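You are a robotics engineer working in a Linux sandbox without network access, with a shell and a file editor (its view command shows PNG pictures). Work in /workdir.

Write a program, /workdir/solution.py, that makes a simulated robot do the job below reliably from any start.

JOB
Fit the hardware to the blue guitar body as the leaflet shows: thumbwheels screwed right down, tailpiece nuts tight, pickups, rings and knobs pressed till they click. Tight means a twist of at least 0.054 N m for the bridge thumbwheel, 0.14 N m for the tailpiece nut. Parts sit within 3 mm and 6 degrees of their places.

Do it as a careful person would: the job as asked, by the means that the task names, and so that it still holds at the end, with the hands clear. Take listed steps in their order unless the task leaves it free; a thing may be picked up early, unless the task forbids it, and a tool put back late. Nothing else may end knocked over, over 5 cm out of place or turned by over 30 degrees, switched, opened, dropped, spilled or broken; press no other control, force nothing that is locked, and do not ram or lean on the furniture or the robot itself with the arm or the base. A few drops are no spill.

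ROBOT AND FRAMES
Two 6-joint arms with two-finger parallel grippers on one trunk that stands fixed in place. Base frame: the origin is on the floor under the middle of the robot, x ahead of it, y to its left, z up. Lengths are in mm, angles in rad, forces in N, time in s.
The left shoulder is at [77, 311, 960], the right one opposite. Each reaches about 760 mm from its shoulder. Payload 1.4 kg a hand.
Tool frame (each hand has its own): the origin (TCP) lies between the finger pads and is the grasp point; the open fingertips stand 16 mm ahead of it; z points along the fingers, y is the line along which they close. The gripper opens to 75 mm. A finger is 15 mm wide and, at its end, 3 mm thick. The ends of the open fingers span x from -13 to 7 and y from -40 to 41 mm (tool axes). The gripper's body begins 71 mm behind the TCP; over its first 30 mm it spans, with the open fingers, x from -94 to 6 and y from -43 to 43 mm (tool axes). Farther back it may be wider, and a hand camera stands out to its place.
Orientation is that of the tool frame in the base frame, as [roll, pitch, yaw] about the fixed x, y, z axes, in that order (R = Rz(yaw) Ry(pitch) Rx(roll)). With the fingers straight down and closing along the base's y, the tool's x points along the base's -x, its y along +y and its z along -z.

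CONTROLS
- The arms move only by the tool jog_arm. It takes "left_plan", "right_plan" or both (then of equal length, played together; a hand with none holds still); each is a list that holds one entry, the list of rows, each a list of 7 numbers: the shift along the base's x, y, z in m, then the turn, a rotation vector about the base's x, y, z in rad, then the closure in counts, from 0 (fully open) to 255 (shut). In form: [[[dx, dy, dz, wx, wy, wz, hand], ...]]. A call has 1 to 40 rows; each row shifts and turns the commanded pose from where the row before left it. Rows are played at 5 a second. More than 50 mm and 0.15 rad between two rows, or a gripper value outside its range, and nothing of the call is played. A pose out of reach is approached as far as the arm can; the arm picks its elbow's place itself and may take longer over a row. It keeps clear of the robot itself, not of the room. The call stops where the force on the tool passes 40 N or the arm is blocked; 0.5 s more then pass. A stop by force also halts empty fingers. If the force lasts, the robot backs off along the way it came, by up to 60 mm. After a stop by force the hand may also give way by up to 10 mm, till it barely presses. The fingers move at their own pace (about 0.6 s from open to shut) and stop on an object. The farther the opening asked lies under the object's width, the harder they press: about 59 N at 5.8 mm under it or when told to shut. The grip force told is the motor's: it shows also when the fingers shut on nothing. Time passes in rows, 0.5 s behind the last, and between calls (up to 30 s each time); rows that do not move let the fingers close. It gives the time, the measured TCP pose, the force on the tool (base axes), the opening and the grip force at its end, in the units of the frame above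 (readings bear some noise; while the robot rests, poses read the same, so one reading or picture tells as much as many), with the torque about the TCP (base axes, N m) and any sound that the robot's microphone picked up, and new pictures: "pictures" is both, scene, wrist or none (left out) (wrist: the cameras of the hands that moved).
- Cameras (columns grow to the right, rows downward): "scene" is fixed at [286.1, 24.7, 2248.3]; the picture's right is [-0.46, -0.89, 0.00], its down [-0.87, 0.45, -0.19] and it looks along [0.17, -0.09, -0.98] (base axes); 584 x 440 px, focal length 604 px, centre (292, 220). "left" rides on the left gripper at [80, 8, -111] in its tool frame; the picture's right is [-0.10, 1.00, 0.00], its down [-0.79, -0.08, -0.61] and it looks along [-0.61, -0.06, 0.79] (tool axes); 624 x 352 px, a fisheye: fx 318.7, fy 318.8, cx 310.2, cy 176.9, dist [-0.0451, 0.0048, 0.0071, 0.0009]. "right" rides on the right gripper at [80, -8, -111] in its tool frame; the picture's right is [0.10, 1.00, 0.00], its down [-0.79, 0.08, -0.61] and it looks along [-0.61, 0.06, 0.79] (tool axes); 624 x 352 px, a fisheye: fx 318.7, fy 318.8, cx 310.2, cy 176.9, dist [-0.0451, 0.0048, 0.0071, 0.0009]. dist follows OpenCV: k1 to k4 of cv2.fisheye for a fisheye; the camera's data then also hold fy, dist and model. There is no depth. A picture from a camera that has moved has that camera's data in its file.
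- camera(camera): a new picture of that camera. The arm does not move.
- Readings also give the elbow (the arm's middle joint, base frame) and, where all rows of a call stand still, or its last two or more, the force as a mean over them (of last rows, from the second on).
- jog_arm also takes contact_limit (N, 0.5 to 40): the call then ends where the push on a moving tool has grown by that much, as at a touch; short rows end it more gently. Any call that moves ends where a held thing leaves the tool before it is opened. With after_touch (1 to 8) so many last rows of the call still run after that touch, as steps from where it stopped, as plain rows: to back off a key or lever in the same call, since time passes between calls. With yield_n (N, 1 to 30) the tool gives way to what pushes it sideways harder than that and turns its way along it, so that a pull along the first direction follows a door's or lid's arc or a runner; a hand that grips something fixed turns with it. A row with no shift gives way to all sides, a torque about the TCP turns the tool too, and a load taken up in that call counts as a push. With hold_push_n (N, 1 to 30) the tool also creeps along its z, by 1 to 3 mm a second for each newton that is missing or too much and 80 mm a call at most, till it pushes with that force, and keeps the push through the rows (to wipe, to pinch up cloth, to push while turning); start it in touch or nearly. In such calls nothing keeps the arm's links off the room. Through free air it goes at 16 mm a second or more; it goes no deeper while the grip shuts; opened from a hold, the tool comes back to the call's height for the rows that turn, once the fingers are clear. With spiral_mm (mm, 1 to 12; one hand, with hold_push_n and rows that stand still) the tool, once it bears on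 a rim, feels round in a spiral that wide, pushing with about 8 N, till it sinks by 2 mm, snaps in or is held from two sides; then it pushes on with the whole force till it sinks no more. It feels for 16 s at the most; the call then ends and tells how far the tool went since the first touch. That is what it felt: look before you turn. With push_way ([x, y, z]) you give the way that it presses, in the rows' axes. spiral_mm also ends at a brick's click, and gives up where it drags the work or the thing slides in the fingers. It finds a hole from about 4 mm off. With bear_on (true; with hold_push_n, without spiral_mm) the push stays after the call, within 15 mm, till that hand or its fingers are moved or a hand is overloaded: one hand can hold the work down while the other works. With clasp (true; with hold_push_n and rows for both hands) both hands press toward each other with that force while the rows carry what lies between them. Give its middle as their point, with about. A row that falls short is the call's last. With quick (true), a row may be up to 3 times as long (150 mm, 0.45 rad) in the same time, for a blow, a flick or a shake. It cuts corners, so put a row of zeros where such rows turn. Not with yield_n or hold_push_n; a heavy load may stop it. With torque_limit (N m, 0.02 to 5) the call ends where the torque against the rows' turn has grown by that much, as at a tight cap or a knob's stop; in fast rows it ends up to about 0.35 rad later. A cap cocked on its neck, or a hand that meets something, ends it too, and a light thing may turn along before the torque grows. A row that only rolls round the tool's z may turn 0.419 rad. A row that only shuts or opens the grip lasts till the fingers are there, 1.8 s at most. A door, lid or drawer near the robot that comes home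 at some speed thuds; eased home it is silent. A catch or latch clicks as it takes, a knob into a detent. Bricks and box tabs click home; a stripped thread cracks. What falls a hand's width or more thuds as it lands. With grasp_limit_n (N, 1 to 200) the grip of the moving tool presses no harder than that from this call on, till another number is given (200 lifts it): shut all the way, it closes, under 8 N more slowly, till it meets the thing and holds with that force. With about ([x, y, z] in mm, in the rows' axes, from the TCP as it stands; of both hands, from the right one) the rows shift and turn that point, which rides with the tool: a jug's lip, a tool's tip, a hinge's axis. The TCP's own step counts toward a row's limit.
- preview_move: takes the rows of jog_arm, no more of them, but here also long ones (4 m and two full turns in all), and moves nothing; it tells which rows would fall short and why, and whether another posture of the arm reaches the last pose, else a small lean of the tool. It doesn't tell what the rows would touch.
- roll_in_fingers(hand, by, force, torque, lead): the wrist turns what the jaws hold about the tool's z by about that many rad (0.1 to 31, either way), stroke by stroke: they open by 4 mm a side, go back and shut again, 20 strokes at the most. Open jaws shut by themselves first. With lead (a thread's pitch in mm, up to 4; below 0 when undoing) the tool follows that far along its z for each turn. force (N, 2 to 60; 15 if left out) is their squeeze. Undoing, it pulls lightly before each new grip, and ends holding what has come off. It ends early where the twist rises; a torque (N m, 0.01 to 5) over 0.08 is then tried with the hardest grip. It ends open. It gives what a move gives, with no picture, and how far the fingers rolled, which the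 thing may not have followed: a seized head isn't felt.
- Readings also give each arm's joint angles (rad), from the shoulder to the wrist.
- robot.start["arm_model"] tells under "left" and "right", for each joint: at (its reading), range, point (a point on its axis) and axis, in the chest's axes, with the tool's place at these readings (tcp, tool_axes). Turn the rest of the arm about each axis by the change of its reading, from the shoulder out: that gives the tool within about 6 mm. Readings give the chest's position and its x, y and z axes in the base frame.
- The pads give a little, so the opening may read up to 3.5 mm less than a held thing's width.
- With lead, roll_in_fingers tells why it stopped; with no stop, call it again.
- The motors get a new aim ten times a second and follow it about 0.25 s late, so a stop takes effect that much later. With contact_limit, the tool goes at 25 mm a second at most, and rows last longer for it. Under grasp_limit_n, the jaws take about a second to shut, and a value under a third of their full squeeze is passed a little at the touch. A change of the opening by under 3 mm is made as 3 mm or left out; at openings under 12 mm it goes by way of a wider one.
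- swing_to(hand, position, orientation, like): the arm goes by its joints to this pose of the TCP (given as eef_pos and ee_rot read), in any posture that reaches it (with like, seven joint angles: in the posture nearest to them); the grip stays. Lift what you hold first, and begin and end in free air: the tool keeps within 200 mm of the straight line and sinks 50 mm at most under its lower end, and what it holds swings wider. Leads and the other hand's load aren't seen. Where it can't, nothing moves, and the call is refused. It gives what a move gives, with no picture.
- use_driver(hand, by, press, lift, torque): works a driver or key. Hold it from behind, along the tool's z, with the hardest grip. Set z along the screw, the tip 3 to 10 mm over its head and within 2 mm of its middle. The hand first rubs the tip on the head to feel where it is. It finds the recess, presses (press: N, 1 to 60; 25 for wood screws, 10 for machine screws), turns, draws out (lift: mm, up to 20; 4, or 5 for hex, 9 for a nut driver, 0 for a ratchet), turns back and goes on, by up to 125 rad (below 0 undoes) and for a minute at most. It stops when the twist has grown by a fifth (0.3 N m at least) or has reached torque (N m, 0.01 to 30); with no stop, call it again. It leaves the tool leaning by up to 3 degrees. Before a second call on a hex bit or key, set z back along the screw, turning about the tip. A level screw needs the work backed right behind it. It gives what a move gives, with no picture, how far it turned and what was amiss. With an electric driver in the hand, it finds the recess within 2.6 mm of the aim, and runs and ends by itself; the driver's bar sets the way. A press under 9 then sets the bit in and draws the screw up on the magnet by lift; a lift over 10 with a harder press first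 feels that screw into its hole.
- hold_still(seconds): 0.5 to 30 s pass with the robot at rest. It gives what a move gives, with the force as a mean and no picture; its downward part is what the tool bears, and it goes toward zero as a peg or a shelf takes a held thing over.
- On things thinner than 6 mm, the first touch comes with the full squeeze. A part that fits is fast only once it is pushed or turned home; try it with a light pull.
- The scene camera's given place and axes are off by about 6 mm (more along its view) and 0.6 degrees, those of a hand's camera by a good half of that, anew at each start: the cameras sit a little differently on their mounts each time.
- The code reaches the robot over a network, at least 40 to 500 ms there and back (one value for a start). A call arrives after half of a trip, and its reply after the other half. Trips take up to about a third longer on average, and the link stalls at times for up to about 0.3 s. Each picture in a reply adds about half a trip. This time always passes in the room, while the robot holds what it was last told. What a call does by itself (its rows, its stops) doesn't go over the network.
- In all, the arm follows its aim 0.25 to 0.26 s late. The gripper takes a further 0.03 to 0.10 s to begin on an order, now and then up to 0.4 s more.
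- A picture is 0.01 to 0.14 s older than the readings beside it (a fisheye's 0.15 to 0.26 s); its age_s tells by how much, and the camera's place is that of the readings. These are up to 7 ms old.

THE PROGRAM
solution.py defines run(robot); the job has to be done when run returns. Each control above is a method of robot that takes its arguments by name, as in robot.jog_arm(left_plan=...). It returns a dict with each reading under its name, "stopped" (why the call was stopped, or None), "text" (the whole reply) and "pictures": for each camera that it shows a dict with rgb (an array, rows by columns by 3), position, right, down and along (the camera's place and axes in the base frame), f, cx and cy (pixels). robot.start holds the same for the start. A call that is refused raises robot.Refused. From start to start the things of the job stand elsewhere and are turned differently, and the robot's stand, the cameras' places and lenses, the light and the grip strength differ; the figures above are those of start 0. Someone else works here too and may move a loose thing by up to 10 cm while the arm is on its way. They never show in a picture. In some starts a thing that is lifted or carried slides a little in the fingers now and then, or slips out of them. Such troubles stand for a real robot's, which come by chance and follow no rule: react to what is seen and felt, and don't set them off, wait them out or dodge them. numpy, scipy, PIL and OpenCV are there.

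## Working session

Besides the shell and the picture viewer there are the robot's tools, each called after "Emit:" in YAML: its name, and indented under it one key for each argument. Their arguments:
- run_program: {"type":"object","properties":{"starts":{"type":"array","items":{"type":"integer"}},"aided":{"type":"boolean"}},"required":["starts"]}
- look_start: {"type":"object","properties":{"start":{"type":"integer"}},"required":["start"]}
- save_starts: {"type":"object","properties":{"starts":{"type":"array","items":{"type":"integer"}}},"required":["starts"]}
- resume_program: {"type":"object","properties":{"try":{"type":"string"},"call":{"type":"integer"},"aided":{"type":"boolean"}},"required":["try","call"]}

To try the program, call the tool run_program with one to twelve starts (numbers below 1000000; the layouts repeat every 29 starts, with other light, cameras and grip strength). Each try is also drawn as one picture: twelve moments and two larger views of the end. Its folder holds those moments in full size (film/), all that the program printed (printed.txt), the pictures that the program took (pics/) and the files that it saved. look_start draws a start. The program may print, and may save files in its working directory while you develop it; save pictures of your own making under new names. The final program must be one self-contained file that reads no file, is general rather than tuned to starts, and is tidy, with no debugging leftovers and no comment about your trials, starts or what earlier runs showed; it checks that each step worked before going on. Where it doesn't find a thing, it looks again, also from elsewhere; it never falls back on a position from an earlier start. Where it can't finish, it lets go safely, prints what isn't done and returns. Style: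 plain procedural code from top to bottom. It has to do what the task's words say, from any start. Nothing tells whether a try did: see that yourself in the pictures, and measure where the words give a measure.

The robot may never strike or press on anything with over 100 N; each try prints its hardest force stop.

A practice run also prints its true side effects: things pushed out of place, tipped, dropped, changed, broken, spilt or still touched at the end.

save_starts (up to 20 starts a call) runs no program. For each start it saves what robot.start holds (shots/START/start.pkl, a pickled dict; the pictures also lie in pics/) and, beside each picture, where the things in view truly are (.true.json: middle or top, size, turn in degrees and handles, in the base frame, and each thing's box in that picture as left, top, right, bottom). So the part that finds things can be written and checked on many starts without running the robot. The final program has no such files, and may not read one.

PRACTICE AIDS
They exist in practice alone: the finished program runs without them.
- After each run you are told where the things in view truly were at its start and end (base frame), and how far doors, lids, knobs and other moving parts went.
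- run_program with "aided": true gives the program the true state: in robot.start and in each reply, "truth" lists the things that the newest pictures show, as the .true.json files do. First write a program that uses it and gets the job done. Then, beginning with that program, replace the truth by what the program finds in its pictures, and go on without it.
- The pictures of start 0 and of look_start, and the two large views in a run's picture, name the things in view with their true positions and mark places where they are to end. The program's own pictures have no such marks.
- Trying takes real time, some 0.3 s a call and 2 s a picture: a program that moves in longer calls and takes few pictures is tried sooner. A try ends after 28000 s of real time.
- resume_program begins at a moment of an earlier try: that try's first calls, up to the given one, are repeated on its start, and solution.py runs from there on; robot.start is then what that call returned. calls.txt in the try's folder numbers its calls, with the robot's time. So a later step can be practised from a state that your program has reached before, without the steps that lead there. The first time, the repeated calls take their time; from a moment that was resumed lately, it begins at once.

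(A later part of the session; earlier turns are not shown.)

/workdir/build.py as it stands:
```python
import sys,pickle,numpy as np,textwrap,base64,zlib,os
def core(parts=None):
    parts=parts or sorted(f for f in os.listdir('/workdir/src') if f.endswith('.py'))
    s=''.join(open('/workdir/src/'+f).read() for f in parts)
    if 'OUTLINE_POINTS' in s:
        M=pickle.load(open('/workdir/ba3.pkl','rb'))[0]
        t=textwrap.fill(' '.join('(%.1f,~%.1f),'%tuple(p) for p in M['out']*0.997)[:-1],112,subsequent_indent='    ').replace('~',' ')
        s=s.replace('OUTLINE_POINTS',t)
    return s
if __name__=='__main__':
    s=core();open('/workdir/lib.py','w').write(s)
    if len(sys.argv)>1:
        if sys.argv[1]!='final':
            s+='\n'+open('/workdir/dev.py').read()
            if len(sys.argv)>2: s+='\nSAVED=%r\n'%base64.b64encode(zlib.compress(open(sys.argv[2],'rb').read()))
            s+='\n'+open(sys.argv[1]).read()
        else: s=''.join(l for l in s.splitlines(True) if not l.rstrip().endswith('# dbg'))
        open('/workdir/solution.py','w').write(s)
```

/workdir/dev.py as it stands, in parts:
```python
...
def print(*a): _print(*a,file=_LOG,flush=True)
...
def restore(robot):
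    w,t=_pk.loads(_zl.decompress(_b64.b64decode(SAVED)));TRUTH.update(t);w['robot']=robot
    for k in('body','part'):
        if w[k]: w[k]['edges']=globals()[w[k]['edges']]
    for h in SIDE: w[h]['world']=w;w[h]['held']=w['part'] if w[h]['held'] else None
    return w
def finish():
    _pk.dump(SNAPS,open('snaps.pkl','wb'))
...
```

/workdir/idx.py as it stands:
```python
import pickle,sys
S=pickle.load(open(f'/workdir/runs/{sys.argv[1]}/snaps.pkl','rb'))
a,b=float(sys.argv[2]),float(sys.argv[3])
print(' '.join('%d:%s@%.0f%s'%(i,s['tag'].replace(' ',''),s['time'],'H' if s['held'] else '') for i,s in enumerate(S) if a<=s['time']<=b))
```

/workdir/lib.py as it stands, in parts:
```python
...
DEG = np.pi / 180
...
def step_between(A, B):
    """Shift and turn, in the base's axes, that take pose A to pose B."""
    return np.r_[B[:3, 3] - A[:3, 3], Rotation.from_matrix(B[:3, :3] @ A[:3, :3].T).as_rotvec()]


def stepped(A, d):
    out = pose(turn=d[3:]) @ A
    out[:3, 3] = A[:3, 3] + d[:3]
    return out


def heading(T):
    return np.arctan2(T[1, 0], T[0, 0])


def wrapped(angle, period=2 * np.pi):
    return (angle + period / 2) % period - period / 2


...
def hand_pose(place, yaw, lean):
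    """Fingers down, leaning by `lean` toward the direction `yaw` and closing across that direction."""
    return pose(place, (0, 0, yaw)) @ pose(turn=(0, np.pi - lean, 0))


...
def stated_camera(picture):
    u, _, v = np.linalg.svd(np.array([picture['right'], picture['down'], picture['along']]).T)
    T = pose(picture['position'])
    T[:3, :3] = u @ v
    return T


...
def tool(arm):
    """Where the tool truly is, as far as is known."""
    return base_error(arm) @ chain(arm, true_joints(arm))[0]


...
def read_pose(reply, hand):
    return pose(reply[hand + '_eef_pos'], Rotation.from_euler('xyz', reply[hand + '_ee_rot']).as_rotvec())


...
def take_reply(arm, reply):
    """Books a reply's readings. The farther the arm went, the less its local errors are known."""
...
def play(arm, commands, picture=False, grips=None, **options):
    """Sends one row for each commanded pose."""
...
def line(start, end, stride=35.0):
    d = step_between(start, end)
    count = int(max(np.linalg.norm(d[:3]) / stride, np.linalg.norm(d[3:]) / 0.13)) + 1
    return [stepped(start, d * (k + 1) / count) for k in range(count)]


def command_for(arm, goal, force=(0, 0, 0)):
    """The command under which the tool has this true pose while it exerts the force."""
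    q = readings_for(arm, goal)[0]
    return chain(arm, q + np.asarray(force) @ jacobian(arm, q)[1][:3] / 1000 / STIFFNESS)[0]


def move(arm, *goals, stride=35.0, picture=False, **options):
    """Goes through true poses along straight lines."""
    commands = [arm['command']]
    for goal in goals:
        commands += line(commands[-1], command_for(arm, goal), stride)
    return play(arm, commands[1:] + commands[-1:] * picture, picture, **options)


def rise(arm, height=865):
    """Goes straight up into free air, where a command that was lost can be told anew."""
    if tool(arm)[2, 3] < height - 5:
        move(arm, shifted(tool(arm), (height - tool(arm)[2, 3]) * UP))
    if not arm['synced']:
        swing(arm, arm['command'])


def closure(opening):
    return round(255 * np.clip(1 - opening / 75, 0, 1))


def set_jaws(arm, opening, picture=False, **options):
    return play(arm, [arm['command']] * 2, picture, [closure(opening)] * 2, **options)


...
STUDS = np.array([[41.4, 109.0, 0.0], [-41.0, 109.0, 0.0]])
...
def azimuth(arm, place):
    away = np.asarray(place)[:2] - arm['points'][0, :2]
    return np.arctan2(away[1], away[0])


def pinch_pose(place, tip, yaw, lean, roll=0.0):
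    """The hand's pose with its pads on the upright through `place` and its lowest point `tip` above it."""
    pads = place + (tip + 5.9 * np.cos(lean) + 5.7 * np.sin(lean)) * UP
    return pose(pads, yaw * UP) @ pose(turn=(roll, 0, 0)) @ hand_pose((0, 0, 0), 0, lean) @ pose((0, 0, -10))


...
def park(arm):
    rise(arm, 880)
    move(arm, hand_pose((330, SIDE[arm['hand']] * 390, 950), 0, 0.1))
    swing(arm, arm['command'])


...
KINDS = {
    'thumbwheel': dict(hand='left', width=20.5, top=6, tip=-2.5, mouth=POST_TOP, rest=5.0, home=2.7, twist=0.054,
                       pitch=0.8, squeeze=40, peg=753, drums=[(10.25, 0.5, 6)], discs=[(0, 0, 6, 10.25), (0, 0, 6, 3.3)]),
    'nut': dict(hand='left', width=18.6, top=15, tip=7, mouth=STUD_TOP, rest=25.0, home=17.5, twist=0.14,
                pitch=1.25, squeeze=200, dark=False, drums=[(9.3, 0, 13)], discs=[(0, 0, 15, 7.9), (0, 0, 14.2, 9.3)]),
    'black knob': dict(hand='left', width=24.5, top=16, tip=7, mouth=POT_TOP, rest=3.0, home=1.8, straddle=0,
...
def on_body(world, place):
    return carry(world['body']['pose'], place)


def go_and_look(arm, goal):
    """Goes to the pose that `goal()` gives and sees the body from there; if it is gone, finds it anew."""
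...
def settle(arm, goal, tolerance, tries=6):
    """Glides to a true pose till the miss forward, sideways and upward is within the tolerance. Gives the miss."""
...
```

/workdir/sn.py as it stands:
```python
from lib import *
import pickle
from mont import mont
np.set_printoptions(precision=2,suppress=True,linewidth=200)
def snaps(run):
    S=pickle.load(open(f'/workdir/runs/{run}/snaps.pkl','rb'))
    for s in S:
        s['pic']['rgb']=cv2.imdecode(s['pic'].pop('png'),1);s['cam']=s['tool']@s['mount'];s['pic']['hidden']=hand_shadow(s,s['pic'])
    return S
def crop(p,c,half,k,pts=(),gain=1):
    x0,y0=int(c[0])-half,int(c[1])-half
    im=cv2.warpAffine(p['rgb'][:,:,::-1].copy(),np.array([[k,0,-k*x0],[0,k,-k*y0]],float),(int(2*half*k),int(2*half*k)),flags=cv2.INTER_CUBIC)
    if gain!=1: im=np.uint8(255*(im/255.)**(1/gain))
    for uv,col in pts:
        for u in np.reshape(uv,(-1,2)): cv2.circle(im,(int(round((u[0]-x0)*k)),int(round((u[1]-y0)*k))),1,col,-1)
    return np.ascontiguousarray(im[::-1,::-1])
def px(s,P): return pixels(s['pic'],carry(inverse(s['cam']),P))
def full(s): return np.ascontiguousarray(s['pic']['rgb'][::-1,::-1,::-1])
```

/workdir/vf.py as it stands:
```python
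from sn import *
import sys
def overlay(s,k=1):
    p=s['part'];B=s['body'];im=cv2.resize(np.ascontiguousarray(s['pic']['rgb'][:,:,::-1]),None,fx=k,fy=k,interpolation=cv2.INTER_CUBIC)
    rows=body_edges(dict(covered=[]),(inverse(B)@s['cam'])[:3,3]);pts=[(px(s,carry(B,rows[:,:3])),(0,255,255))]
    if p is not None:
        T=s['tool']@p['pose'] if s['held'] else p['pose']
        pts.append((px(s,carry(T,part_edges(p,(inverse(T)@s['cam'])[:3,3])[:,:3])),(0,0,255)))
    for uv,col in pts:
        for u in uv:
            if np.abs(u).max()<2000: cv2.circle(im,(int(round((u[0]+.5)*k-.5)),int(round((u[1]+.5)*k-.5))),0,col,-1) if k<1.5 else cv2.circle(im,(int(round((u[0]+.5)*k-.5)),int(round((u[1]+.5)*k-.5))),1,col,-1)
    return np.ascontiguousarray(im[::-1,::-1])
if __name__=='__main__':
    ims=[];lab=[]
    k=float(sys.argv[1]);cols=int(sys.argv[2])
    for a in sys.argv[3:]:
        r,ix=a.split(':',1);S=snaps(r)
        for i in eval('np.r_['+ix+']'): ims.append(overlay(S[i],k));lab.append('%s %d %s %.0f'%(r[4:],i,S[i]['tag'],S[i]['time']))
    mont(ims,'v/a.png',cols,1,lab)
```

```bash
cd /workdir; awk '/^DONE 3 /{f=1} f{print} /^DONE 4/{exit}' runs/023_start5/log.txt | grep "STROKE\|TIGHT\|PLAN" | cut -c1-170 | head -46; echo; awk '/^DONE 3 /{f=1} f{print} /^DONE 4/{exit}' runs/023_start5/log.txt | grep -B12 -A14 -m3 "TIGHT" | tail -42 | cut -c1-250
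```

```text
PLAN 0.0 1.8
STROKE 17.6 turned 0.57 [-0.14, -0.35, 0.07] [-2.3, 1.2, -1.7] 614.4
STROKE 17.6 turned 1.14 [-0.05, 0.0, 0.03] [2.7, -0.3, 0.5] 631.8
STROKE 17.8 turned 1.71 [0.02, 0.08, 0.08] [4.0, -0.4, 0.9] 649.9
STROKE 17.6 turned 2.28 [-0.09, -0.05, 0.06] [1.7, -0.9, 0.7] 667.4
STROKE 17.6 turned 2.85 [0.03, 0.27, 0.07] [6.2, -0.6, 1.6] 684.6
STROKE 17.8 turned 3.42 [-0.17, -0.43, 0.07] [-2.2, -0.5, 0.4] 702.4
STROKE 17.8 turned 3.99 [-0.05, -0.47, 0.04] [-3.2, 0.6, -0.1] 718.0
STROKE 17.6 turned 4.56 [-0.17, -0.4, 0.07] [-1.0, 1.7, -0.1] 735.4
STROKE 17.6 turned 5.13 [-0.2, -0.16, 0.02] [1.1, 1.2, 0.1] 752.1
STROKE 17.8 turned 5.70 [-0.27, -0.35, 0.07] [0.8, -0.1, -0.3] 769.0
STROKE 17.6 turned 6.02 [-0.15, 0.17, -0.22] [-2.1, 1.9, -0.8] 783.1
TIGHT [0.02 0.22 0.27] [0.12, 0.0, 0.27] [([422.0, 222.0, 810.0], 151.0, 0, [803.0, 818.0])]
STROKE 17.6 turned 6.06 [0.13, -0.19, -0.12] [2.4, 0.1, 0.8] 796.8
TIGHT [0.06 0.13 0.18] [0.04, -0.23, 0.18] [([422.0, 222.0, 810.0], 154.0, 0, [803.0, 818.0])]
STROKE 17.4 turned 6.11 [0.1, -0.25, -0.14] [2.1, 0.6, 2.7] 805.9
TIGHT [0.05 0.14 0.16] [-0.04, 0.05, 0.16] [([422.0, 222.0, 810.0], 155.0, 0, [803.0, 818.0])]
STROKE 17.4 turned 6.16 [0.02, -0.22, -0.09] [1.4, 1.4, 1.3] 815.2
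TIGHT [0.05 0.15 0.17] [-0.06, 0.11, 0.17] [([422.0, 223.0, 810.0], 154.0, 0, [803.0, 818.0])]
STROKE 17.4 turned 6.21 [0.07, -0.27, -0.15] [1.5, 0.6, 2.9] 826.0
TIGHT [0.1  0.09 0.16] [-0.05, 0.13, 0.16] [([422.0, 223.0, 810.0], 156.0, 0, [803.0, 818.0])]
STROKE 17.2 turned 6.25 [-0.05, -0.26, -0.15] [2.2, 0.6, 0.7] 837.7
TIGHT [0.13 0.18 0.15] [0.0, 0.12, 0.15] [([422.0, 223.0, 810.0], 154.0, 0, [803.0, 818.0])]
STROKE 17.4 turned 6.30 [0.1, -0.27, -0.09] [1.8, 0.5, 1.7] 846.9
TIGHT [0.05 0.14 0.19] [-0.04, 0.12, 0.19] [([422.0, 223.0, 810.0], 156.0, 0, [803.0, 818.0])]
STROKE 17.4 turned 6.35 [-0.04, 0.13, -0.09] [2.4, 1.0, 2.9] 858.5
TIGHT [0.1  0.18 0.14] [-0.05, 0.13, 0.14] [([422.0, 223.0, 810.0], 155.0, 0, [803.0, 818.0])]
STROKE 17.4 turned 6.40 [0.14, -0.2, -0.11] [1.1, 0.5, 1.9] 867.7
TIGHT [0.06 0.1  0.14] [-0.08, 0.15, 0.14] [([422.0, 223.0, 810.0], 156.0, 0, [803.0, 818.0])]
STROKE 17.4 turned 6.45 [0.05, -0.32, -0.13] [1.6, 0.0, 2.3] 877.1
TIGHT [0.03 0.15 0.18] [-0.03, 0.07, 0.18] [([422.0, 223.0, 810.0], 154.0, 0, [803.0, 818.0])]
STROKE 17.4 turned 6.49 [0.06, -0.18, -0.1] [0.9, -0.8, 1.8] 888.0
TIGHT [0.08 0.14 0.17] [-0.02, 0.05, 0.17] [([422.0, 223.0, 810.0], 155.0, 0, [803.0, 818.0])]
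STROKE 17.2 turned 6.54 [0.09, -0.26, -0.12] [2.6, -0.5, 1.1] 898.9
TIGHT [0.1  0.18 0.21] [-0.02, -0.2, 0.21] [([422.0, 223.0, 810.0], 154.0, 0, [803.0, 818.0])]
STROKE 17.4 turned 6.59 [-0.03, -0.28, -0.12] [2.7, 0.3, 2.8] 909.7
TIGHT [0.03 0.14 0.13] [-0.03, 0.13, 0.13] [([421.0, 223.0, 810.0], 155.0, 0, [803.0, 818.0])]
STROKE 17.4 turned 6.64 [0.03, -0.27, -0.13] [1.4, 0.1, 2.7] 918.7
TIGHT [0.08 0.13 0.19] [-0.02, 0.1, 0.19] [([421.0, 223.0, 810.0], 155.0, 0, [803.0, 818.0])]
STROKE 17.2 turned 6.68 [-0.06, -0.22, -0.18] [1.7, -1.0, 2.6] 928.0
TIGHT [-0.01  0.18  0.19] [-0.03, 0.17, 0.19] [([421.0, 223.0, 810.0], 154.0, 0, [803.0, 818.0])]
STROKE 17.4 turned 6.73 [0.07, -0.3, -0.12] [1.9, 0.8, 2.3] 938.8
TIGHT [0.14 0.1  0.15] [0.03, -0.05, 0.15] [([421.0, 223.0, 810.0], 156.0, 0, [803.0, 818.0])]
STROKE 17.4 turned 6.78 [0.11, -0.22, -0.08] [1.1, 0.3, 1.0] 948.6
TIGHT [0.1  0.11 0.21] [-0.07, 0.05, 0.21] [([421.0, 223.0, 810.0], 154.0, 0, [803.0, 818.0])]
STROKE 17.4 turned 6.83 [0.17, -0.2, -0.09] [2.4, -0.2, 1.9] 959.5

   . 406 788.2 l [416.32 217.87 823.58] lead [ 0.31 -0.17  0.17  0.01 -0.01 -1.98] F [2.15, -0.28, 0.26] [0.02, -0.02, 0.06] w 30.6 0.1
   . 407 792.1 l [415.43 213.74 822.4 ] lead [-0.14 -0.   -0.47  0.16  0.18 -1.39] F [1.7, -0.4, 0.8] [-0.02, 0.06, -0.09] w 30.6 0.0
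   . 408 792.9 l [415.71 213.82 823.1 ] lead [-0.18  0.11 -0.57  0.15  0.26 -1.57] F [1.3, -0.2, -0.8] [-0.02, -0.03, -0.01] w 30.6 0.2
      settle [-2.08  1.65  1.09]
   . 409 793.7 l [415.75 214.03 822.79] lead [-0.14  0.27 -0.69  0.34  0.24 -1.54] F [2.3, -0.3, -0.4] [-0.01, 0.05, -0.02] w 30.6 0.1
      settle [-1.87  1.61  1.39]
   . 410 794.5 l [416.24 214.58 824.07] lead [-0.22  0.31 -0.57  0.05  0.11 -1.91] F [4.0, 0.1, -0.2] [0.04, 0.09, -0.01] w 30.6 0.0
      settle [-1.32  1.13  0.12]
   . 411 795.8 l [417.35 214.56 823.86] lead [-0.22  0.29 -0.66  0.5   0.07 -1.97] F [1.06, -0.11, 0.11] [0.0, -0.13, 0.02] w 17.8 56.7
   >> 796.8 stopped in row 2 (left hand): the torque grew by the amount asked; the commanded pose is now the measured one ['stopped in row 2 (left hand): the torque grew by the amount asked; the commanded pose is now the measured one']
   . 412 796.8 l [417.63 214.84 823.82] lead [  8.52 -20.02  28.17  -8.14  -0.42  24.27] F [2.4, 0.1, 0.8] [0.13, -0.19, -0.12] w 17.6 57.3
STROKE 17.6 turned 6.06 [0.13, -0.19, -0.12] [2.4, 0.1, 0.8] 796.8
   . 413 798.0 l [417.02 215.11 823.83] lead [ 0.04  0.17 -0.28 -0.13  0.02 -1.62] F [-1.53, -0.82, -0.12] [0.07, -0.02, 0.06] w 17.6 57.1
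   . 414 799.2 l [416.6  215.09 823.92] lead [ 0.03  0.45 -0.69  0.24  0.02 -2.26] F [-1.57, -0.24, 0.16] [0.0, 0.03, 0.13] w 17.6 57.0
   . 415 800.4 l [416.99 215.31 823.76] lead [ 0.06  0.37 -0.61  0.16 -0.07 -2.12] F [-2.24, 0.23, 0.23] [0.04, -0.23, 0.18] w 17.6 57.0
TIGHT [0.06 0.13 0.18] [0.04, -0.23, 0.18] [([422.0, 222.0, 810.0], 154.0, 0, [803.0, 818.0])]
   . 416 801.8 l [416.47 215.36 823.84] lead [-0.    0.46 -0.68  0.31 -0.05 -1.32] F [-1.93, -0.02, -0.5] [0.0, 0.01, 0.04] w 30.4 0.1
   . 417 802.9 l [415.66 215.36 822.33] lead [ 0.02 -0.09 -0.31  0.07  0.07 -0.71] F [3.1, -0.5, -0.7] [0.0, 0.01, 0.02] w 30.4 0.1
   . 418 803.7 l [416.11 215.32 823.08] lead [-0.05 -0.11 -0.32 -0.02  0.1  -0.97] F [2.1, -0.7, -0.6] [0.01, 0.0, 0.02] w 30.4 0.0
      settle [-0.58  1.26  1.11]
   . 419 804.9 l [416.99 215.24 823.33] lead [-0.09 -0.06 -0.37  0.27  0.07 -1.02] F [1.41, -0.4, 0.01] [0.0, -0.04, 0.0] w 17.6 57.2
   >> 805.9 stopped in row 2 (left hand): the torque grew by the amount asked; the commanded pose is now the measured one ['stopped in row 2 (left hand): the torque grew by the amount asked; the commanded pose is now the measured one']
   . 420 805.9 l [417.56 215.33 823.64] lead [  8.61 -20.23  28.43  -8.29  -0.36  25.28] F [2.1, 0.6, 2.7] [0.1, -0.25, -0.14] w 17.4 56.6
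STROKE 17.4 turned 6.11 [0.1, -0.25, -0.14] [2.1, 0.6, 2.7] 805.9
   . 421 807.1 l [417.14 215.35 823.57] lead [-0.03  0.31 -0.52  0.21  0.   -1.63] F [0.31, -0.19, 0.05] [-0.08, 0.11, 0.05] w 17.4 56.9
   . 422 808.4 l [417.02 215.31 823.44] lead [ 0.02  0.37 -0.64  0.27  0.02 -2.1 ] F [-3.07, -0.47, 0.11] [0.05, 0.13, 0.14] w 17.6 56.8
   . 423 809.6 l [417.06 215.29 823.43] lead [-0.01  0.44 -0.77  0.42  0.04 -2.13] F [-2.97, -0.05, 0.06] [-0.04, 0.05, 0.16] w 17.4 57.5
TIGHT [0.05 0.14 0.16] [-0.04, 0.05, 0.16] [([422.0, 222.0, 810.0], 155.0, 0, [803.0, 818.0])]
   . 424 811.0 l [416.45 215.36 823.43] lead [ 0.    0.4  -0.71  0.39  0.06 -1.09] F [-1.28, -0.07, -0.55] [-0.01, -0.06, 0.02] w 30.4 0.0
   . 425 812.0 l [416.26 215.26 822.02] lead [ 0.04 -0.22 -0.2   0.15  0.12 -0.52] F [1.5, -0.6, -0.6] [-0.01, -0.02, -0.05] w 30.4 0.0
   . 426 812.8 l [416.05 215.27 823.62] lead [ 0.04  0.01 -0.6   0.42  0.15 -0.71] F [-2.0, -0.4, -0.8] [0.0, -0.03, 0.03] w 30.4 0.1
      settle [-0.63  1.32  0.56]
   . 427 814.0 l [416.43 215.18 823.72] lead [ 0.03 -0.04 -0.54  0.47  0.2  -0.78] F [-0.55, 0.06, -0.21] [0.07, -0.27, 0.01] w 17.6 57.4
   >> 815.2 stopped in row 3 (left hand): the torque grew by the amount asked; the commanded pose is now the measured one ['stopped in row 3 (left hand): the torque grew by the amount asked; the commanded pose is now the measured one']
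   . 428 815.2 l [417.21 215.94 824.  ] lead [  8.81 -20.55  28.98  -8.41  -0.14  28.99] F [1.4, 1.4, 1.3] [0.02, -0.22, -0.09] w 17.4 57.0
STROKE 17.4 turned 6.16 [0.02, -0.22, -0.09] [1.4, 1.4, 1.3] 815.2
   . 429 816.4 l [416.89 215.98 823.83] lead [-0.01  0.26 -0.47  0.15  0.   -1.79] F [-0.59, -0.02, 0.34] [0.01, -0.04, 0.05] w 17.4 57.1
   . 430 817.6 l [416.71 216.09 823.8 ] lead [ 0.04  0.41 -0.72  0.29  0.02 -2.43] F [-2.49, -0.61, -0.47] [-0.04, 0.06, 0.15] w 17.4 56.8
   . 431 818.9 l [416.79 216.12 823.88] lead [-0.1   0.51 -0.86  0.39 -0.07 -2.91] F [-2.47, -0.24, 0.15] [-0.06, 0.11, 0.17] w 17.2 57.1
TIGHT [0.05 0.15 0.17] [-0.06, 0.11, 0.17] [([422.0, 223.0, 810.0], 154.0, 0, [803.0, 818.0])]
   . 432 820.3 l [416.92 216.19 824.46] lead [ 0.02  0.46 -0.63  0.36 -0.03 -1.42] F [-1.88, 0.12, -0.06] [0.02, -0.02, 0.05] w 30.4 0.0
   . 433 821.3 l [416.68 216.32 822.89] lead [ 0.04 -0.21  0.01 -0.19  0.07 -0.81] F [5.6, -1.0, -0.5] [-0.04, 0.08, -0.03] w 30.4 0.0
```

```bash
cd /workdir; ls runs/023_start5; cat runs/023_start5/printed.txt | tail -8 | cut -c1-1500; head -c 1500 runs/023_start5/calls.txt; for r in 1 2 5 6 8 10 13 15 22 26 27 28; do echo "== $r"; awk '/^DONE 3 /{f=1} f{print} /^DONE 4/{exit}' runs/023_start$r/log.txt | grep "TIGHT" | head -6 | sed 's/TIGHT //; s/\] \[.*\[(\[.*\], \([-0-9.]*\), 0, .*/] y\1/' | tr '\n' ' '; echo;  grep -m1 -A3 "^PLAN" runs/023_start$r/log.txt >/dev/null; awk '/^DONE 3 /{f=1} f{print} /^DONE 4/{exit}' runs/023_start$r/log.txt | grep -B1 -m1 TIGHT | head -1 | awk '{print "grip",$NF}'; done
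```

```text
calls.txt
cp_near.pkl
cp_s0.pkl
cp_s1.pkl
cp_s10.pkl
cp_s11.pkl
cp_s12.pkl
cp_s13.pkl
cp_s2.pkl
cp_s3.pkl
cp_s4.pkl
cp_s5.pkl
cp_s6.pkl
cp_s7.pkl
cp_s8.pkl
cp_s9.pkl
film
film.png
log.txt
pics
printed.txt
snaps.pkl
solution.py
FAILED 4 nut False
1 0.8 s swing_to
2 1.6 s jog_arm
3 2.5 s swing_to
4 3.3 s swing_to
5 5.1 s jog_arm
6 5.9 s swing_to
7 8.1 s jog_arm
8 9.4 s jog_arm
9 10.4 s jog_arm
10 11.7 s jog_arm
11 12.7 s jog_arm
12 14.0 s jog_arm
13 15.0 s jog_arm
14 16.5 s jog_arm
15 17.5 s jog_arm
16 19.8 s jog_arm
17 20.7 s swing_to
18 20.8 s camera
19 26.9 s jog_arm
20 31.6 s jog_arm
21 33.4 s jog_arm
22 35.5 s jog_arm
23 37.4 s jog_arm
24 38.3 s jog_arm
25 40.7 s jog_arm
26 41.5 s swing_to
27 43.8 s jog_arm
28 45.0 s jog_arm
29 46.0 s jog_arm
30 47.3 s jog_arm
31 48.3 s jog_arm
32 49.5 s jog_arm
33 50.6 s jog_arm
34 52.1 s jog_arm
35 53.1 s jog_arm
36 54.8 s jog_arm
37 56.6 s jog_arm
38 58.7 s jog_arm
39 60.8 s jog_arm
40 61.7 s jog_arm
41 64.7 s jog_arm
42 65.6 s swing_to
43 69.0 s jog_arm
44 70.3 s jog_arm
45 71.5 s jog_arm
46 72.8 s jog_arm
47 75.8 s jog_arm
48 77.2 s jog_arm
49 79.3 s jog_arm
50 80.5 s jog_arm
51 82.1 s jog_arm
52 83.2 s jog_arm
53 84.5 s jog_arm
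54 85.9 s jog_arm
55 89.0 s jog_arm
56 90.2 s jog_arm
57 91.8 s jog_arm
58 93.0 s jog_arm
59 94.8 s jog_arm
60 96.0 s jog_arm
61 97.2 s jog_arm
62 98.4 s jog_arm
63 101.4 s jog_arm
64 102.7 s jog_arm
65 103.9 s jog_arm
66 105.1 s jog_arm
67 106.3 s jog_arm
68 108.3 s jog_arm
69 109.1 s swing_to
70 111.0 s jog_arm
71 116.2 s jog_arm
72 117.4 s jog_arm
73 118.9 s jog_arm
74 119.9 s jog_arm
75 120.7 s jog_arm
76 121.5 s jog_arm
77 121.7 s camera
78 124.3 s jog_arm
79 125.9 s jog_arm
80 127.1 s jog_arm
81 130.5 s jog_arm
82 131.9 s jog_arm
83 132.8 s jog_== 1
[0.04 0.09 0.06] y-109.0 [0.04 0.07 0.15] y-110.0 [0.07 0.12 0.1 ] y-111.0 [0.08 0.16 0.15] y-110.0 [0.07 0.12 0.15] y-111.0 [0.07 0.1  0.09] y-110.0 
grip 50.5
== 2
[0.14 0.28 0.33] y77.0 [0.06 0.21 0.3 ] y77.0 
grip 49.7
== 5
[0.02 0.22 0.27] y151.0 [0.06 0.13 0.18] y154.0 [0.05 0.14 0.16] y155.0 [0.05 0.15 0.17] y154.0 [0.1  0.09 0.16] y156.0 [0.13 0.18 0.15] y154.0 
grip 56.8
== 6
[0.09 0.26 0.23] y-115.0 [0.09 0.15 0.17] y-112.0 [0.12 0.12 0.13] y-111.0 [0.1  0.12 0.18] y-112.0 [0.08 0.19 0.2 ] y-113.0 [0.13 0.13 0.18] y-112.0 
grip 53.8
== 8
[0.05 0.25 0.29] y-152.0 [0.02 0.21 0.35] y-155.0 
grip 49.6
== 10
[0.09 0.16 0.2 ] y-64.0 [0.05 0.19 0.2 ] y-66.0 [0.01 0.18 0.28] y-67.0 [-0.02  0.16  0.29] y-69.0 [0.01 0.24 0.26] y-70.0 [0.12 0.28 0.29] y-70.0 
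grip 58.0
== 13
[0.11 0.28 0.25] y-1.0 [0.05 0.2  0.27] y-1.0 
grip 50.7
== 15
[0.04 0.22 0.24] y-117.0 [0.07 0.23 0.21] y-119.0 [0.08 0.16 0.18] y-117.0 [0.07 0.22 0.2 ] y-117.0 [0.06 0.19 0.19] y-117.0 [0.08 0.16 0.16] y-117.0 
grip 56.2
== 22

== 26
[0.07 0.23 0.23] y-8.0 [0.09 0.19 0.06] y-3.0 [0.01 0.13 0.09] y-2.0 [0.05 0.11 0.19] y-5.0 [0.03 0.15 0.1 ] y-4.0 [0.04 0.07 0.11] y-2.0 
grip 49.7
== 27
[0.09 0.19 0.19] y-122.0 [0.13 0.24 0.2 ] y-122.0 [0.08 0.16 0.18] y-122.0 [0.08 0.16 0.18] y-121.0 [0.07 0.14 0.14] y-121.0 [0.1  0.18 0.19] y-122.0 
grip 51.1
== 28
[0.15 0.24 0.26] y-158.0 [0.12 0.24 0.29] y-162.0 
grip 56.7
```

```bash
cd /workdir; awk '/^DONE 3 /{f=1} f{print} /^DONE 4/{exit}' runs/023_start26/log.txt | grep -A3 -m1 "TIGHT" | cut -c1-200; grep -n "PLAN" runs/023_start26/log.txt | head; awk '$2>930 && $2<960' runs/023_start26/calls.txt | head -30 | tr '\n' ';'; grep -n "roll_in_fingers" *.py | head
```

```text
TIGHT [0.07 0.23 0.23] [0.07, 0.06, 0.23] [([421.0, 168.0, 810.0], -8.0, 0, [803.0, 818.0])]
   . 442 931.4 l [409.27 160.27 824.07] lead [ 0.2  -0.09  0.14 -0.17  0.06 -1.29] F [-1.01, 0.51, 0.33] [0.02, 0.01, 0.08] w 30.9 0.1
   . 443 935.1 l [408.95 157.41 823.26] lead [-0.11 -0.38  0.32 -0.33 -0.05 -0.15] F [2.5, -0.5, -0.3] [0.01, 0.02, -0.04] w 30.9 0.1
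   . 444 936.1 l [408.99 157.55 824.93] lead [-0.13 -0.39  0.26 -0.5  -0.04 -0.37] F [1.1, -0.9, -2.2] [0.03, -0.02, -0.01] w 30.9 0.1
177:PLAN 0.0 1.8
311:PLAN 0.0 1.8
626:PLAN 0.0 1.8
1259:PLAN 0.0 1.8
3520:PLAN 0.0 1.8
5640:PLAN 0.0 1.8
467 931.4 s jog_arm;468 935.1 s jog_arm;469 936.1 s jog_arm;470 937.5 s jog_arm;471 938.6 s jog_arm;472 939.9 s jog_arm;473 941.3 s jog_arm;474 942.6 s jog_arm;475 942.9 s camera;476 944.3 s jog_arm;477 945.5 s jog_arm;478 946.4 s jog_arm;479 947.4 s jog_arm;480 948.3 s jog_arm;481 949.7 s jog_arm;482 950.9 s jog_arm;483 952.3 s jog_arm;484 953.6 s jog_arm;485 955.1 s jog_arm;486 955.3 s camera;487 956.9 s jog_arm;488 958.0 s jog_arm;489 958.9 s jog_arm;490 959.9 s jog_arm;ex9.py:48:                    r=take_reply(arm,robot.roll_in_fingers(hand='left',by=6.28,force=10,lead=0.8));play(arm,[arm['command']],True,[round(255*(1-32/75))]);h=on_pin(arm,'thumbwheel',POSTS[k],h)
```

```bash
cd /workdir; cat > ex15.py <<'E'
def nut(arm):
    T=arm['world']['robot'].camera(camera='left').get('truth',[])
    L=sorted([t for t in T if t['name']=='tailpiece nut'],key=lambda t:np.linalg.norm(t['centre']-tool(arm)[:3,3]))[:1]+[t for t in T if 'guitar body' in t['name']]
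    return [t['yaw'] for t in L]
def run(robot):
  try:
    world=restore(robot);arm=world['left'];take_reply(arm,robot.start);arm.update(command=read_pose(robot.start,'left'),synced=False,grip=closure(30))
    rise(arm)
    r=robot.camera(camera='left');print(list(r.keys()),r['text'],r.get('truth',[])[:2])
    place=STUDS[0];kind=KINDS['nut'];toward=azimuth(arm,on_body(world,place))
    def grasp(a,tip): return pinch_pose(on_body(world,place),17.5+tip,toward+a,0)
    for tip in (6,1.5):
        go_and_look(arm,lambda:grasp(0.5,34))
        for a0,step,limit in ((0.5,0.125,0.14),(0.5,0.125,0.2),(0.5,0.125,0.26),(0.5,0.125,0.32),(0.75,0.125,0.32),(0.5,0.04,0.2),(0.5,0.04,0.26),(0.5,0.125,0.4)):
            settle(arm,grasp(a0,tip),(1.8,1.8,1.3),4)
            set_jaws(arm,0,grasp_limit_n=200);w=arm['width'];y0=heading(tool(arm));t0=arm['reply']['time']
            reply=play(arm,[command_for(arm,grasp(a,tip)) for a in np.arange(a0-step,a0-0.9,-step)],torque_limit=limit)
            print('LADDER',tip,a0,step,limit,'w',w,arm['width'],'turn %.1f'%(wrapped(heading(tool(arm))-y0)/DEG),reply['stopped'] and reply['stopped'][:17],reply['left_moment'],'dt %.1f'%(reply['time']-t0),nut(arm))
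            set_jaws(arm,30);print('   open',nut(arm))
            play(arm,line(arm['command'],command_for(arm,grasp(a0,tip))))
        settle(arm,grasp(0,tip),(1.2,1.2,1.3),4)
        for tq in (0.2,0.3):
            r=take_reply(arm,robot.roll_in_fingers(hand='left',by=1.5,force=60,torque=tq,lead=1.25));print('ROLL',tq,r['text'],nut(arm))
        arm.update(command=read_pose(arm['reply'],'left'),synced=False);rise(arm)
    park(arm);arm=world['right']
    for ease in (0,1,0,1):
      for A,B in (((501,-300,862,0.1),(588,-259,834,0.28)),((588,-259,834,0.28),(582,-256,806,0.28))):
        move(arm,hand_pose(A[:3],0,A[3]));robot.hold_still(seconds=2)
        a,b=arm['command'],command_for(arm,hand_pose(B[:3],0,B[3]));d=step_between(a,b);n=len(line(a,b))
        if ease: c=[stepped(a,d*s) for s in np.convolve(np.r_[np.arange(1,n+1)/n,[1]*3],[0.25]*4)[:n+3]]
        else: c=line(a,b)
        play(arm,c);out=[(arm['reply']['time'],*read_pose(arm['reply'],'right')[:3,3])]
        for k in range(6):
            r=robot.camera(camera='right');out.append((r.get('time',0),*(stated_camera(r['pictures']['right'])[:3,3] if 'right_eef_pos' not in r else r['right_eef_pos'])))
        print('RING',ease,n,np.round(np.array(out)-out[-1],1).T)
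  except Exception: _tb.print_exc();print(_tb.format_exc())
  finally: finish()
E
python3 build.py ex15.py runs/023_start26/cp_s3.pkl
```

```text
(no output)
```

Emit:
resume_program:
  try: "023_start26"
  call: 467
  aided: true

```text
start 26: the program ran to its end; ended at 1241 s after 218 calls; force stops 0; side effects: none; picture: runs/024_start26/film.png
truly, at the start (base frame, mm): saddle bridge middle [389.0, -323.0, 753.0], turned -90.0 degrees; stop tailpiece middle [389.0, -243.0, 753.0], turned -90.0 degrees; silver neck pickup middle [615.0, -336.0, 760.0], turned 73.0 degrees; pickup ring middle [500.0, -323.0, 750.0], turned -90.0 degrees; black bridge pickup middle [605.0, -244.0, 760.0], turned -90.0 degrees; pickup ring middle [500.0, -243.0, 750.0], turned -90.0 degrees; bridge thumbwheel middle [583.0, 426.0, 756.0], turned -90.0 degrees; tailpiece nut middle [540.0, 448.0, 753.0], turned 29.0 degrees; gold volume knob middle [342.0, 505.0, 748.0], turned 11.0 degrees; black tone knob middle [369.0, 448.0, 754.0], turned 122.0 degrees; bridge thumbwheel middle [583.0, 350.0, 756.0], turned -90.0 degrees; tailpiece nut middle [526.0, 335.0, 753.0], turned 17.0 degrees; gold volume knob middle [448.0, 331.0, 754.0], turned 122.0 degrees; black tone knob middle [373.0, 350.0, 754.0], turned -90.0 degrees; hand microphone middle [184.0, 519.0, 774.0], turned 94.0 degrees; cassette winder crank middle [190.0, 734.0, 792.0], turned to -0.0 degrees (shut 0.0, open 360.0)
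truly, at the end (base frame, mm): saddle bridge middle [405.0, 105.0, 801.0], turned -58.0 degrees; stop tailpiece middle [381.0, 146.0, 796.0], turned -60.0 degrees; silver neck pickup middle [615.0, -336.0, 760.0], turned 73.0 degrees; pickup ring middle [500.0, -323.0, 750.0], turned -90.0 degrees; black bridge pickup middle [605.0, -244.0, 760.0], turned -90.0 degrees; pickup ring middle [500.0, -243.0, 750.0], turned -90.0 degrees; tailpiece nut middle [540.0, 448.0, 753.0], turned 29.0 degrees; gold volume knob middle [342.0, 505.0, 748.0], turned 11.0 degrees; black tone knob middle [369.0, 448.0, 754.0], turned 122.0 degrees; bridge thumbwheel middle [437.0, 126.0, 791.0], turned -117.0 degrees; tailpiece nut middle [416.0, 168.0, 810.0], turned -15.0 degrees; gold volume knob middle [448.0, 331.0, 754.0], turned 122.0 degrees; black tone knob middle [373.0, 350.0, 754.0], turned -90.0 degrees; pickup tray middle [492.0, -283.0, 746.0], turned -90.0 degrees; knob tray middle [478.0, 388.0, 749.0], turned -90.0 degrees; hand microphone middle [184.0, 519.0, 774.0], turned 94.0 degrees
truly, parts that move: cassette winder crank turns from 0 (shut) to 360 (open) degrees: -0 at the start, -0 to -0 on the way, -0 at the end
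```

```bash
cd /workdir; grep -v "^   \. \|settle\|>>" runs/024_start26/log.txt | cut -c1-420 | sed 's/left_eef_pos.*//' | grep -v "^left_\|^right_\|^chest\|^time\|^stops so"
```

```text
['stopped', 'text', 'taken', 'truth', 'pictures'] taken [{'name': 'saddle bridge', 'centre': [410.0, 106.0, 801.0], 'size': [14.0, 88.0, 14.0], 'yaw': -59.0, 'tilt': 0, 'foot_top_z': [794.0, 808.0]}, {'name': 'stop tailpiece', 'centre': [386.0, 147.0, 796.0], 'size': [19.0, 104.0, 14.0], 'yaw': -59.0, 'tilt': 0, 'foot_top_z': [789.0, 803.0]}]
LADDER 6 0.5 0.125 0.14 w 17.8 17.6 turn -2.2 stopped in row 2  [-0.26, -0.04, -0.09] dt 1.1 [-6.0, -59.0]
   open [-6.0, -59.0]
LADDER 6 0.5 0.125 0.2 w 17.8 17.6 turn -4.0 stopped in row 3  [-0.23, -0.03, -0.12] dt 1.3 [-6.0, -59.0]
   open [-6.0, -59.0]
LADDER 6 0.5 0.125 0.26 w 17.8 17.6 turn -17.1 stopped in row 4  [-0.13, 0.0, -0.13] dt 1.9 [-9.0, -59.0]
   open [-9.0, -59.0]
LADDER 6 0.5 0.125 0.32 w 17.8 17.6 turn -47.7 None [0.0, -0.01, 0.24] dt 3.7 [-11.0, -59.0]
   open [-11.0, -59.0]
LADDER 6 0.75 0.125 0.32 w 17.6 17.6 turn -5.6 stopped in row 3  [-0.19, -0.06, -0.18] dt 1.3 [-14.0, -59.0]
   open [-14.0, -59.0]
LADDER 6 0.5 0.04 0.2 w 17.8 17.8 turn -1.3 stopped in row 3  [0.01, 0.0, -0.05] dt 1.4 [-14.0, -59.0]
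   open [-14.0, -59.0]
LADDER 6 0.5 0.04 0.26 w 17.8 17.6 turn -23.4 stopped in row 12 [0.05, -0.01, -0.04] dt 5.1 [-14.0, -59.0]
   open [-14.0, -59.0]
LADDER 6 0.5 0.125 0.4 w 17.8 17.8 turn -47.4 None [0.12, -0.03, 0.26] dt 3.0 [-14.0, -59.0]
   open [-14.0, -59.0]
ROLL 0.2 time: 1019.7

fingers rolled: 0.0
strokes: 2
stopped: the twist at the wrist rose to the torque asked for [-14.0, -59.0]
ROLL 0.3 time: 1032.2

fingers rolled: 0.052
strokes: 2
stopped: the twist at the wrist rose to the torque asked for [-15.0, -59.0]
LADDER 1.5 0.5 0.125 0.14 w 17.8 17.8 turn -1.7 stopped in row 2  [0.03, -0.06, -0.18] dt 1.1 [-15.0, -59.0]
   open [-15.0, -59.0]
LADDER 1.5 0.5 0.125 0.2 w 17.8 17.8 turn -48.3 None [0.15, -0.01, 0.35] dt 3.4 [-16.0, -59.0]
   open [-16.0, -59.0]
LADDER 1.5 0.5 0.125 0.26 w 21.8 0.0 turn -22.2 stopped in row 3  [0.03, -0.04, 0.05] dt 1.3 [-15.0, -59.0]
   open [-15.0, -59.0]
LADDER 1.5 0.5 0.125 0.32 w 0.0 0.0 turn -49.7 None [0.01, -0.02, 0.07] dt 2.1 [-15.0, -59.0]
   open [-15.0, -59.0]
LADDER 1.5 0.75 0.125 0.32 w 17.4 17.6 turn -3.0 stopped in row 3  [-0.13, -0.02, -0.13] dt 1.2 [-15.0, -59.0]
   open [-15.0, -59.0]
LADDER 1.5 0.5 0.04 0.2 w 20.8 20.6 turn -2.2 stopped in row 4  [-0.08, -0.02, 0.23] dt 2.1 [-15.0, -59.0]
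   open [-15.0, -59.0]
LADDER 1.5 0.5 0.04 0.26 w 20.8 0.0 turn -9.2 stopped in row 4  [0.01, -0.04, -0.01] dt 2.6 [-15.0, -58.0]
   open [-15.0, -58.0]
LADDER 1.5 0.5 0.125 0.4 w 0.0 0.0 turn -50.1 None [-0.03, -0.02, 0.07] dt 2.2 [-15.0, -58.0]
   open [-15.0, -58.0]
ROLL 0.2 time: 1123.2

fingers rolled: 0.0
strokes: 2
stopped: the twist at the wrist rose to the torque asked for [-15.0, -58.0]
ROLL 0.3 time: 1169.7

fingers rolled: 0.07
strokes: 2
stopped: the twist at the wrist rose to the torque asked for [-15.0, -58.0]
RING 0 13 [[1184.8    0.     0.     0.     0.     0.     0. ]
 [ 106.2   -1.6    0.     0.     0.     0.     0. ]
 [  14.1   -0.1    0.     0.     0.     0.     0. ]
 [ -86.9   -2.4   -0.1    0.     0.     0.     0. ]]
RING 0 1 [[1191.9    0.     0.     0.     0.     0.     0. ]
 [ 101.1    1.7    0.3    0.     0.     0.     0. ]
 [  15.     0.1    0.2   -0.1    0.     0.     0. ]
 [ -89.2    1.3    0.1   -0.3   -0.1   -0.1    0. ]]
RING 1 3 [[1200.7    0.     0.     0.     0.     0.     0. ]
 [ 104.5   -1.4   -0.2   -0.1    0.     0.     0. ]
 [  15.6   -0.3   -0.1    0.     0.     0.     0. ]
 [ -87.9   -1.5   -0.2   -0.1   -0.1   -0.1    0. ]]
RING 1 1 [[1208.3    0.     0.     0.     0.     0.     0. ]
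 [ 101.9    0.     0.     0.     0.     0.     0. ]
 [  14.8    0.2    0.     0.     0.     0.     0. ]
 [ -88.7    0.3    0.     0.     0.     0.     0. ]]
RING 0 3 [[1216.1    0.     0.     0.     0.     0.     0. ]
 [ 108.5   -1.3   -1.4    0.     0.     0.     0. ]
 [  15.8   -0.1   -0.1   -0.1    0.     0.     0. ]
 [ -87.5   -1.6   -1.3    0.     0.     0.     0. ]]
RING 0 1 [[1223.     0.     0.     0.     0.     0.     0. ]
 [ 100.3    1.1    0.     0.     0.     0.     0. ]
 [  15.4    0.2    0.     0.     0.     0.     0. ]
 [ -91.3    0.7    0.     0.     0.     0.     0. ]]
RING 1 3 [[1231.4    0.     0.     0.     0.     0.     0. ]
 [ 104.1   -1.5   -0.1    0.     0.     0.     0. ]
 [  15.6    0.     0.     0.     0.     0.     0. ]
 [ -87.4   -1.4   -0.1   -0.1   -0.1    0.     0. ]]
RING 1 1 [[1238.9    0.     0.     0.     0.     0.     0. ]
 [ 101.2   -0.1    0.     0.     0.     0.     0. ]
 [  15.5   -0.6    0.     0.     0.     0.     0. ]
 [ -92.3   -0.7   -0.1   -0.1   -0.1    0.     0. ]]
```

```bash
cd /workdir; grep -c -i "crack" runs/023_start*/log.txt | tr '\n' ' '; python3 idx.py 023_start26 5400 5560; python3 vf.py 1.2 2 023_start26:91,96,86,87;  awk '/^DONE 5 /{f=1} f{print}' runs/023_start26/log.txt | sed -n 30,64p | cut -c1-180
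```

```text
runs/023_start1/log.txt:0 runs/023_start10/log.txt:0 runs/023_start13/log.txt:0 runs/023_start15/log.txt:0 runs/023_start2/log.txt:0 runs/023_start22/log.txt:0 runs/023_start26/log.txt:0 runs/023_start27/log.txt:0 runs/023_start28/log.txt:0 runs/023_start5/log.txt:0 runs/023_start6/log.txt:0 runs/023_start8/log.txt:0 97:over@5406 98:over@5414 99:over@5420 100:part0.55@5426 101:part0.00@5429 102:over@5436 103:part0.00@5443 104:over@5451 105:over@5459 106:over@5466 107:over@5472 108:over@5479 109:over@5484 110:part0.00@5490 111:over@5497 112:over@5505 113:over@5511 114:over@5517 115:part0.55@5523 116:part0.00@5524 117:over@5532 118:part0.55@5538 119:part0.00@5542 120:over@5555
   . 3727 5378.4 r [ 351.32 -407.14  863.07] lead [-0.1  -0.55  0.33  0.31 -0.13 -0.31] F [-3.0, 0.6, -1.8] [-0.02, -0.03, 0.06] w 73.1 0.1
   . 3728 5380.4 r [ 491.82 -409.88  863.16] lead [ 0.09  0.37  0.13  0.35 -0.24 -0.07] F [-3.3, 0.8, -1.1] [0.0, -0.03, 0.0] w 73.1 0.0
   . 3729 5386.0 r [ 352.6  -303.61  860.46] lead [-0.01 -0.46  0.74 -0.18 -0.4   0.1 ] F [2.1, -0.5, 1.3] [0.01, 0.03, 0.06] w 73.1 0.1
   . 3730 5391.3 r [ 501.34 -300.9   861.26] lead [-0.14  0.18  0.02  0.32 -0.49 -0.26] F [-3.4, 0.0, -1.3] [-0.02, -0.04, -0.01] w 73.1 0.0
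FOUND black pickup 1.16 [ 590.49 -256.46  746.  ] 0.67 5391.3
FETCH black pickup [-0.75 14.    0.  ]
   . 3731 5397.1 r [ 596.79 -256.77  842.71] lead [-0.12 -0.37  2.41 -0.01 -0.44 -0.43] F [-9.3, -1.4, -0.6] [-0.02, -0.01, 0.05] w 61.9 0.1
TAKE FAILED 61.9
   . 3732 5398.6 r [ 599.85 -256.46  846.17] lead [-0.02 -0.48  1.67 -0.57 -0.04 -0.04] F [-8.8, -0.8, -0.1] [0.03, -0.08, 0.01] w 61.9 0.1
   . 3733 5399.9 r [ 598.76 -257.49  840.89] lead [-0.11 -0.98  1.45 -0.37 -0.38 -0.1 ] F [3.0, 0.06, 0.1] [0.04, 0.0, 0.0] w 73.1 0.0
   . 3734 5401.3 r [ 571.72 -261.06  834.55] lead [-0.05 -0.83  0.41  1.35 -0.37 -0.13] F [-16.3, -2.5, -4.9] [0.03, -0.29, 0.03] w 73.1 0.1
   >> 5402.7 stopped in row 2 (right hand): the force on the tool passed its limit at 40 N (the readings are from after the stop); the commanded pose is now the measured one ['stop
   . 3735 5402.7 r [ 554.93 -262.99  794.08] lead [-0.15 -1.38 -2.65 11.15 -0.09  0.  ] F [6.5, -0.8, -0.7] [-0.02, 0.03, 0.07] w 73.1 0.0
   . 3736 5403.7 r [ 559.45 -262.64  792.67] lead [-0.01 -0.25  0.35  0.93 -0.07 -0.09] F [0.4, -0.3, 0.2] [-0.04, -0.06, 0.03] w 73.1 0.0
   . 3737 5405.9 r [ 485.75 -406.52  854.9 ] lead [ 0.09 -1.32  1.01 -1.52 -0.33 -0.24] F [4.8, -0.6, 1.1] [-0.06, 0.04, 0.01] w 73.1 0.1
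   . 3738 5411.9 r [ 485.97 -406.61  866.95] lead [-0.05  0.26  0.11 -0.09 -0.01  0.06] F [-5.6, 1.3, -0.4] [-0.01, -0.03, 0.04] w 73.1 0.1
   . 3739 5414.1 r [ 349.52 -302.1   858.88] lead [ 0.12 -0.66  0.5  -0.47  0.36  0.19] F [1.9, -0.3, 1.1] [0.04, 0.07, 0.03] w 73.1 0.1
   . 3740 5418.3 r [ 348.3  -301.94  861.92] lead [-0.22 -0.33 -0.33  0.3  -0.03 -0.11] F [2.4, -0.9, -1.3] [0.0, -0.03, 0.05] w 73.1 0.1
   . 3741 5420.2 r [ 500.33 -299.42  860.64] lead [-0.09  0.23 -0.24  0.38  0.15 -0.15] F [-3.6, 0.8, 0.4] [0.03, -0.05, 0.02] w 73.1 0.1
FOUND black pickup 1.13 [ 591.04 -256.74  746.  ] 0.6 5420.2
FETCH black pickup [-0.75 16.    0.  ]
   . 3742 5425.7 r [ 584.72 -257.97  835.23] lead [ 0.01  0.92 -1.67  0.57  0.15  0.05] F [-10.8, -0.2, -1.9] [0.06, -0.06, 0.0] w 61.9 0.2
   Z [ 582.08 -254.5   752.13] 746.0 [([605.0, -244.0, 760.0], -90.0, 0, [746.0, 774.0])]
   . 3743 5428.9 r [ 582.38 -255.55  808.3 ] lead [ 0.13 -0.45  1.15 -0.29  0.34  0.05] F [6.6, 0.8, 1.3] [0.0, 0.08, 0.01] w 61.9 0.1
TAKE FAILED 61.9
   . 3744 5430.4 r [ 583.57 -255.34  810.55] lead [-0.02 -0.09  0.68 -0.4   0.12  0.08] F [1.1, -0.8, 0.1] [-0.02, -0.01, -0.03] w 61.9 0.1
   . 3745 5431.8 r [ 581.83 -255.53  807.39] lead [-0.01 -0.18  0.1  -0.03  0.05  0.07] F [0.56, -0.02, -0.17] [0.02, -0.03, -0.01] w 73.1 0.0
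   . 3746 5433.1 r [ 581.75 -255.46  842.09] lead [-0.11 -0.07  0.14 -0.07  0.01 -0.03] F [-10.3, -1.5, -1.1] [0.0, -0.11, 0.02] w 73.1 0.1
   . 3747 5434.1 r [ 583.68 -255.21  869.27] lead [ 0.02  1.01 -0.93  1.09  0.06  0.  ] F [2.8, 0.7, 0.9] [0.01, -0.05, -0.06] w 73.1 0.2
   . 3748 5436.5 r [ 355.13 -300.17  862.17] lead [-0.21 -0.82  1.52 -0.61 -0.04 -0.05] F [3.2, 0.6, 1.0] [-0.03, 0.07, -0.04] w 73.1 0.0
FOUND black pickup 0.94 [ 570.89 -255.21  746.  ] 0.69 5436.5
FETCH black pickup [-0.84 12.    0.  ]
   . 3749 5443.3 r [ 559.15 -259.76  830.85] lead [ 0.08  0.43 -0.84  0.3   0.15  0.11] F [-9.7, -1.2, -1.8] [0.0, -0.06, 0.06] w 61.9 0.0
TAKE FAILED 61.9
   . 3750 5446.6 r [ 560.98 -259.58  832.15] lead [-0.   -0.11  0.51  0.05  0.02  0.01] F [-2.7, 1.0, 0.0] [-0.02, -0.05, 0.01] w 61.9 0.0
```

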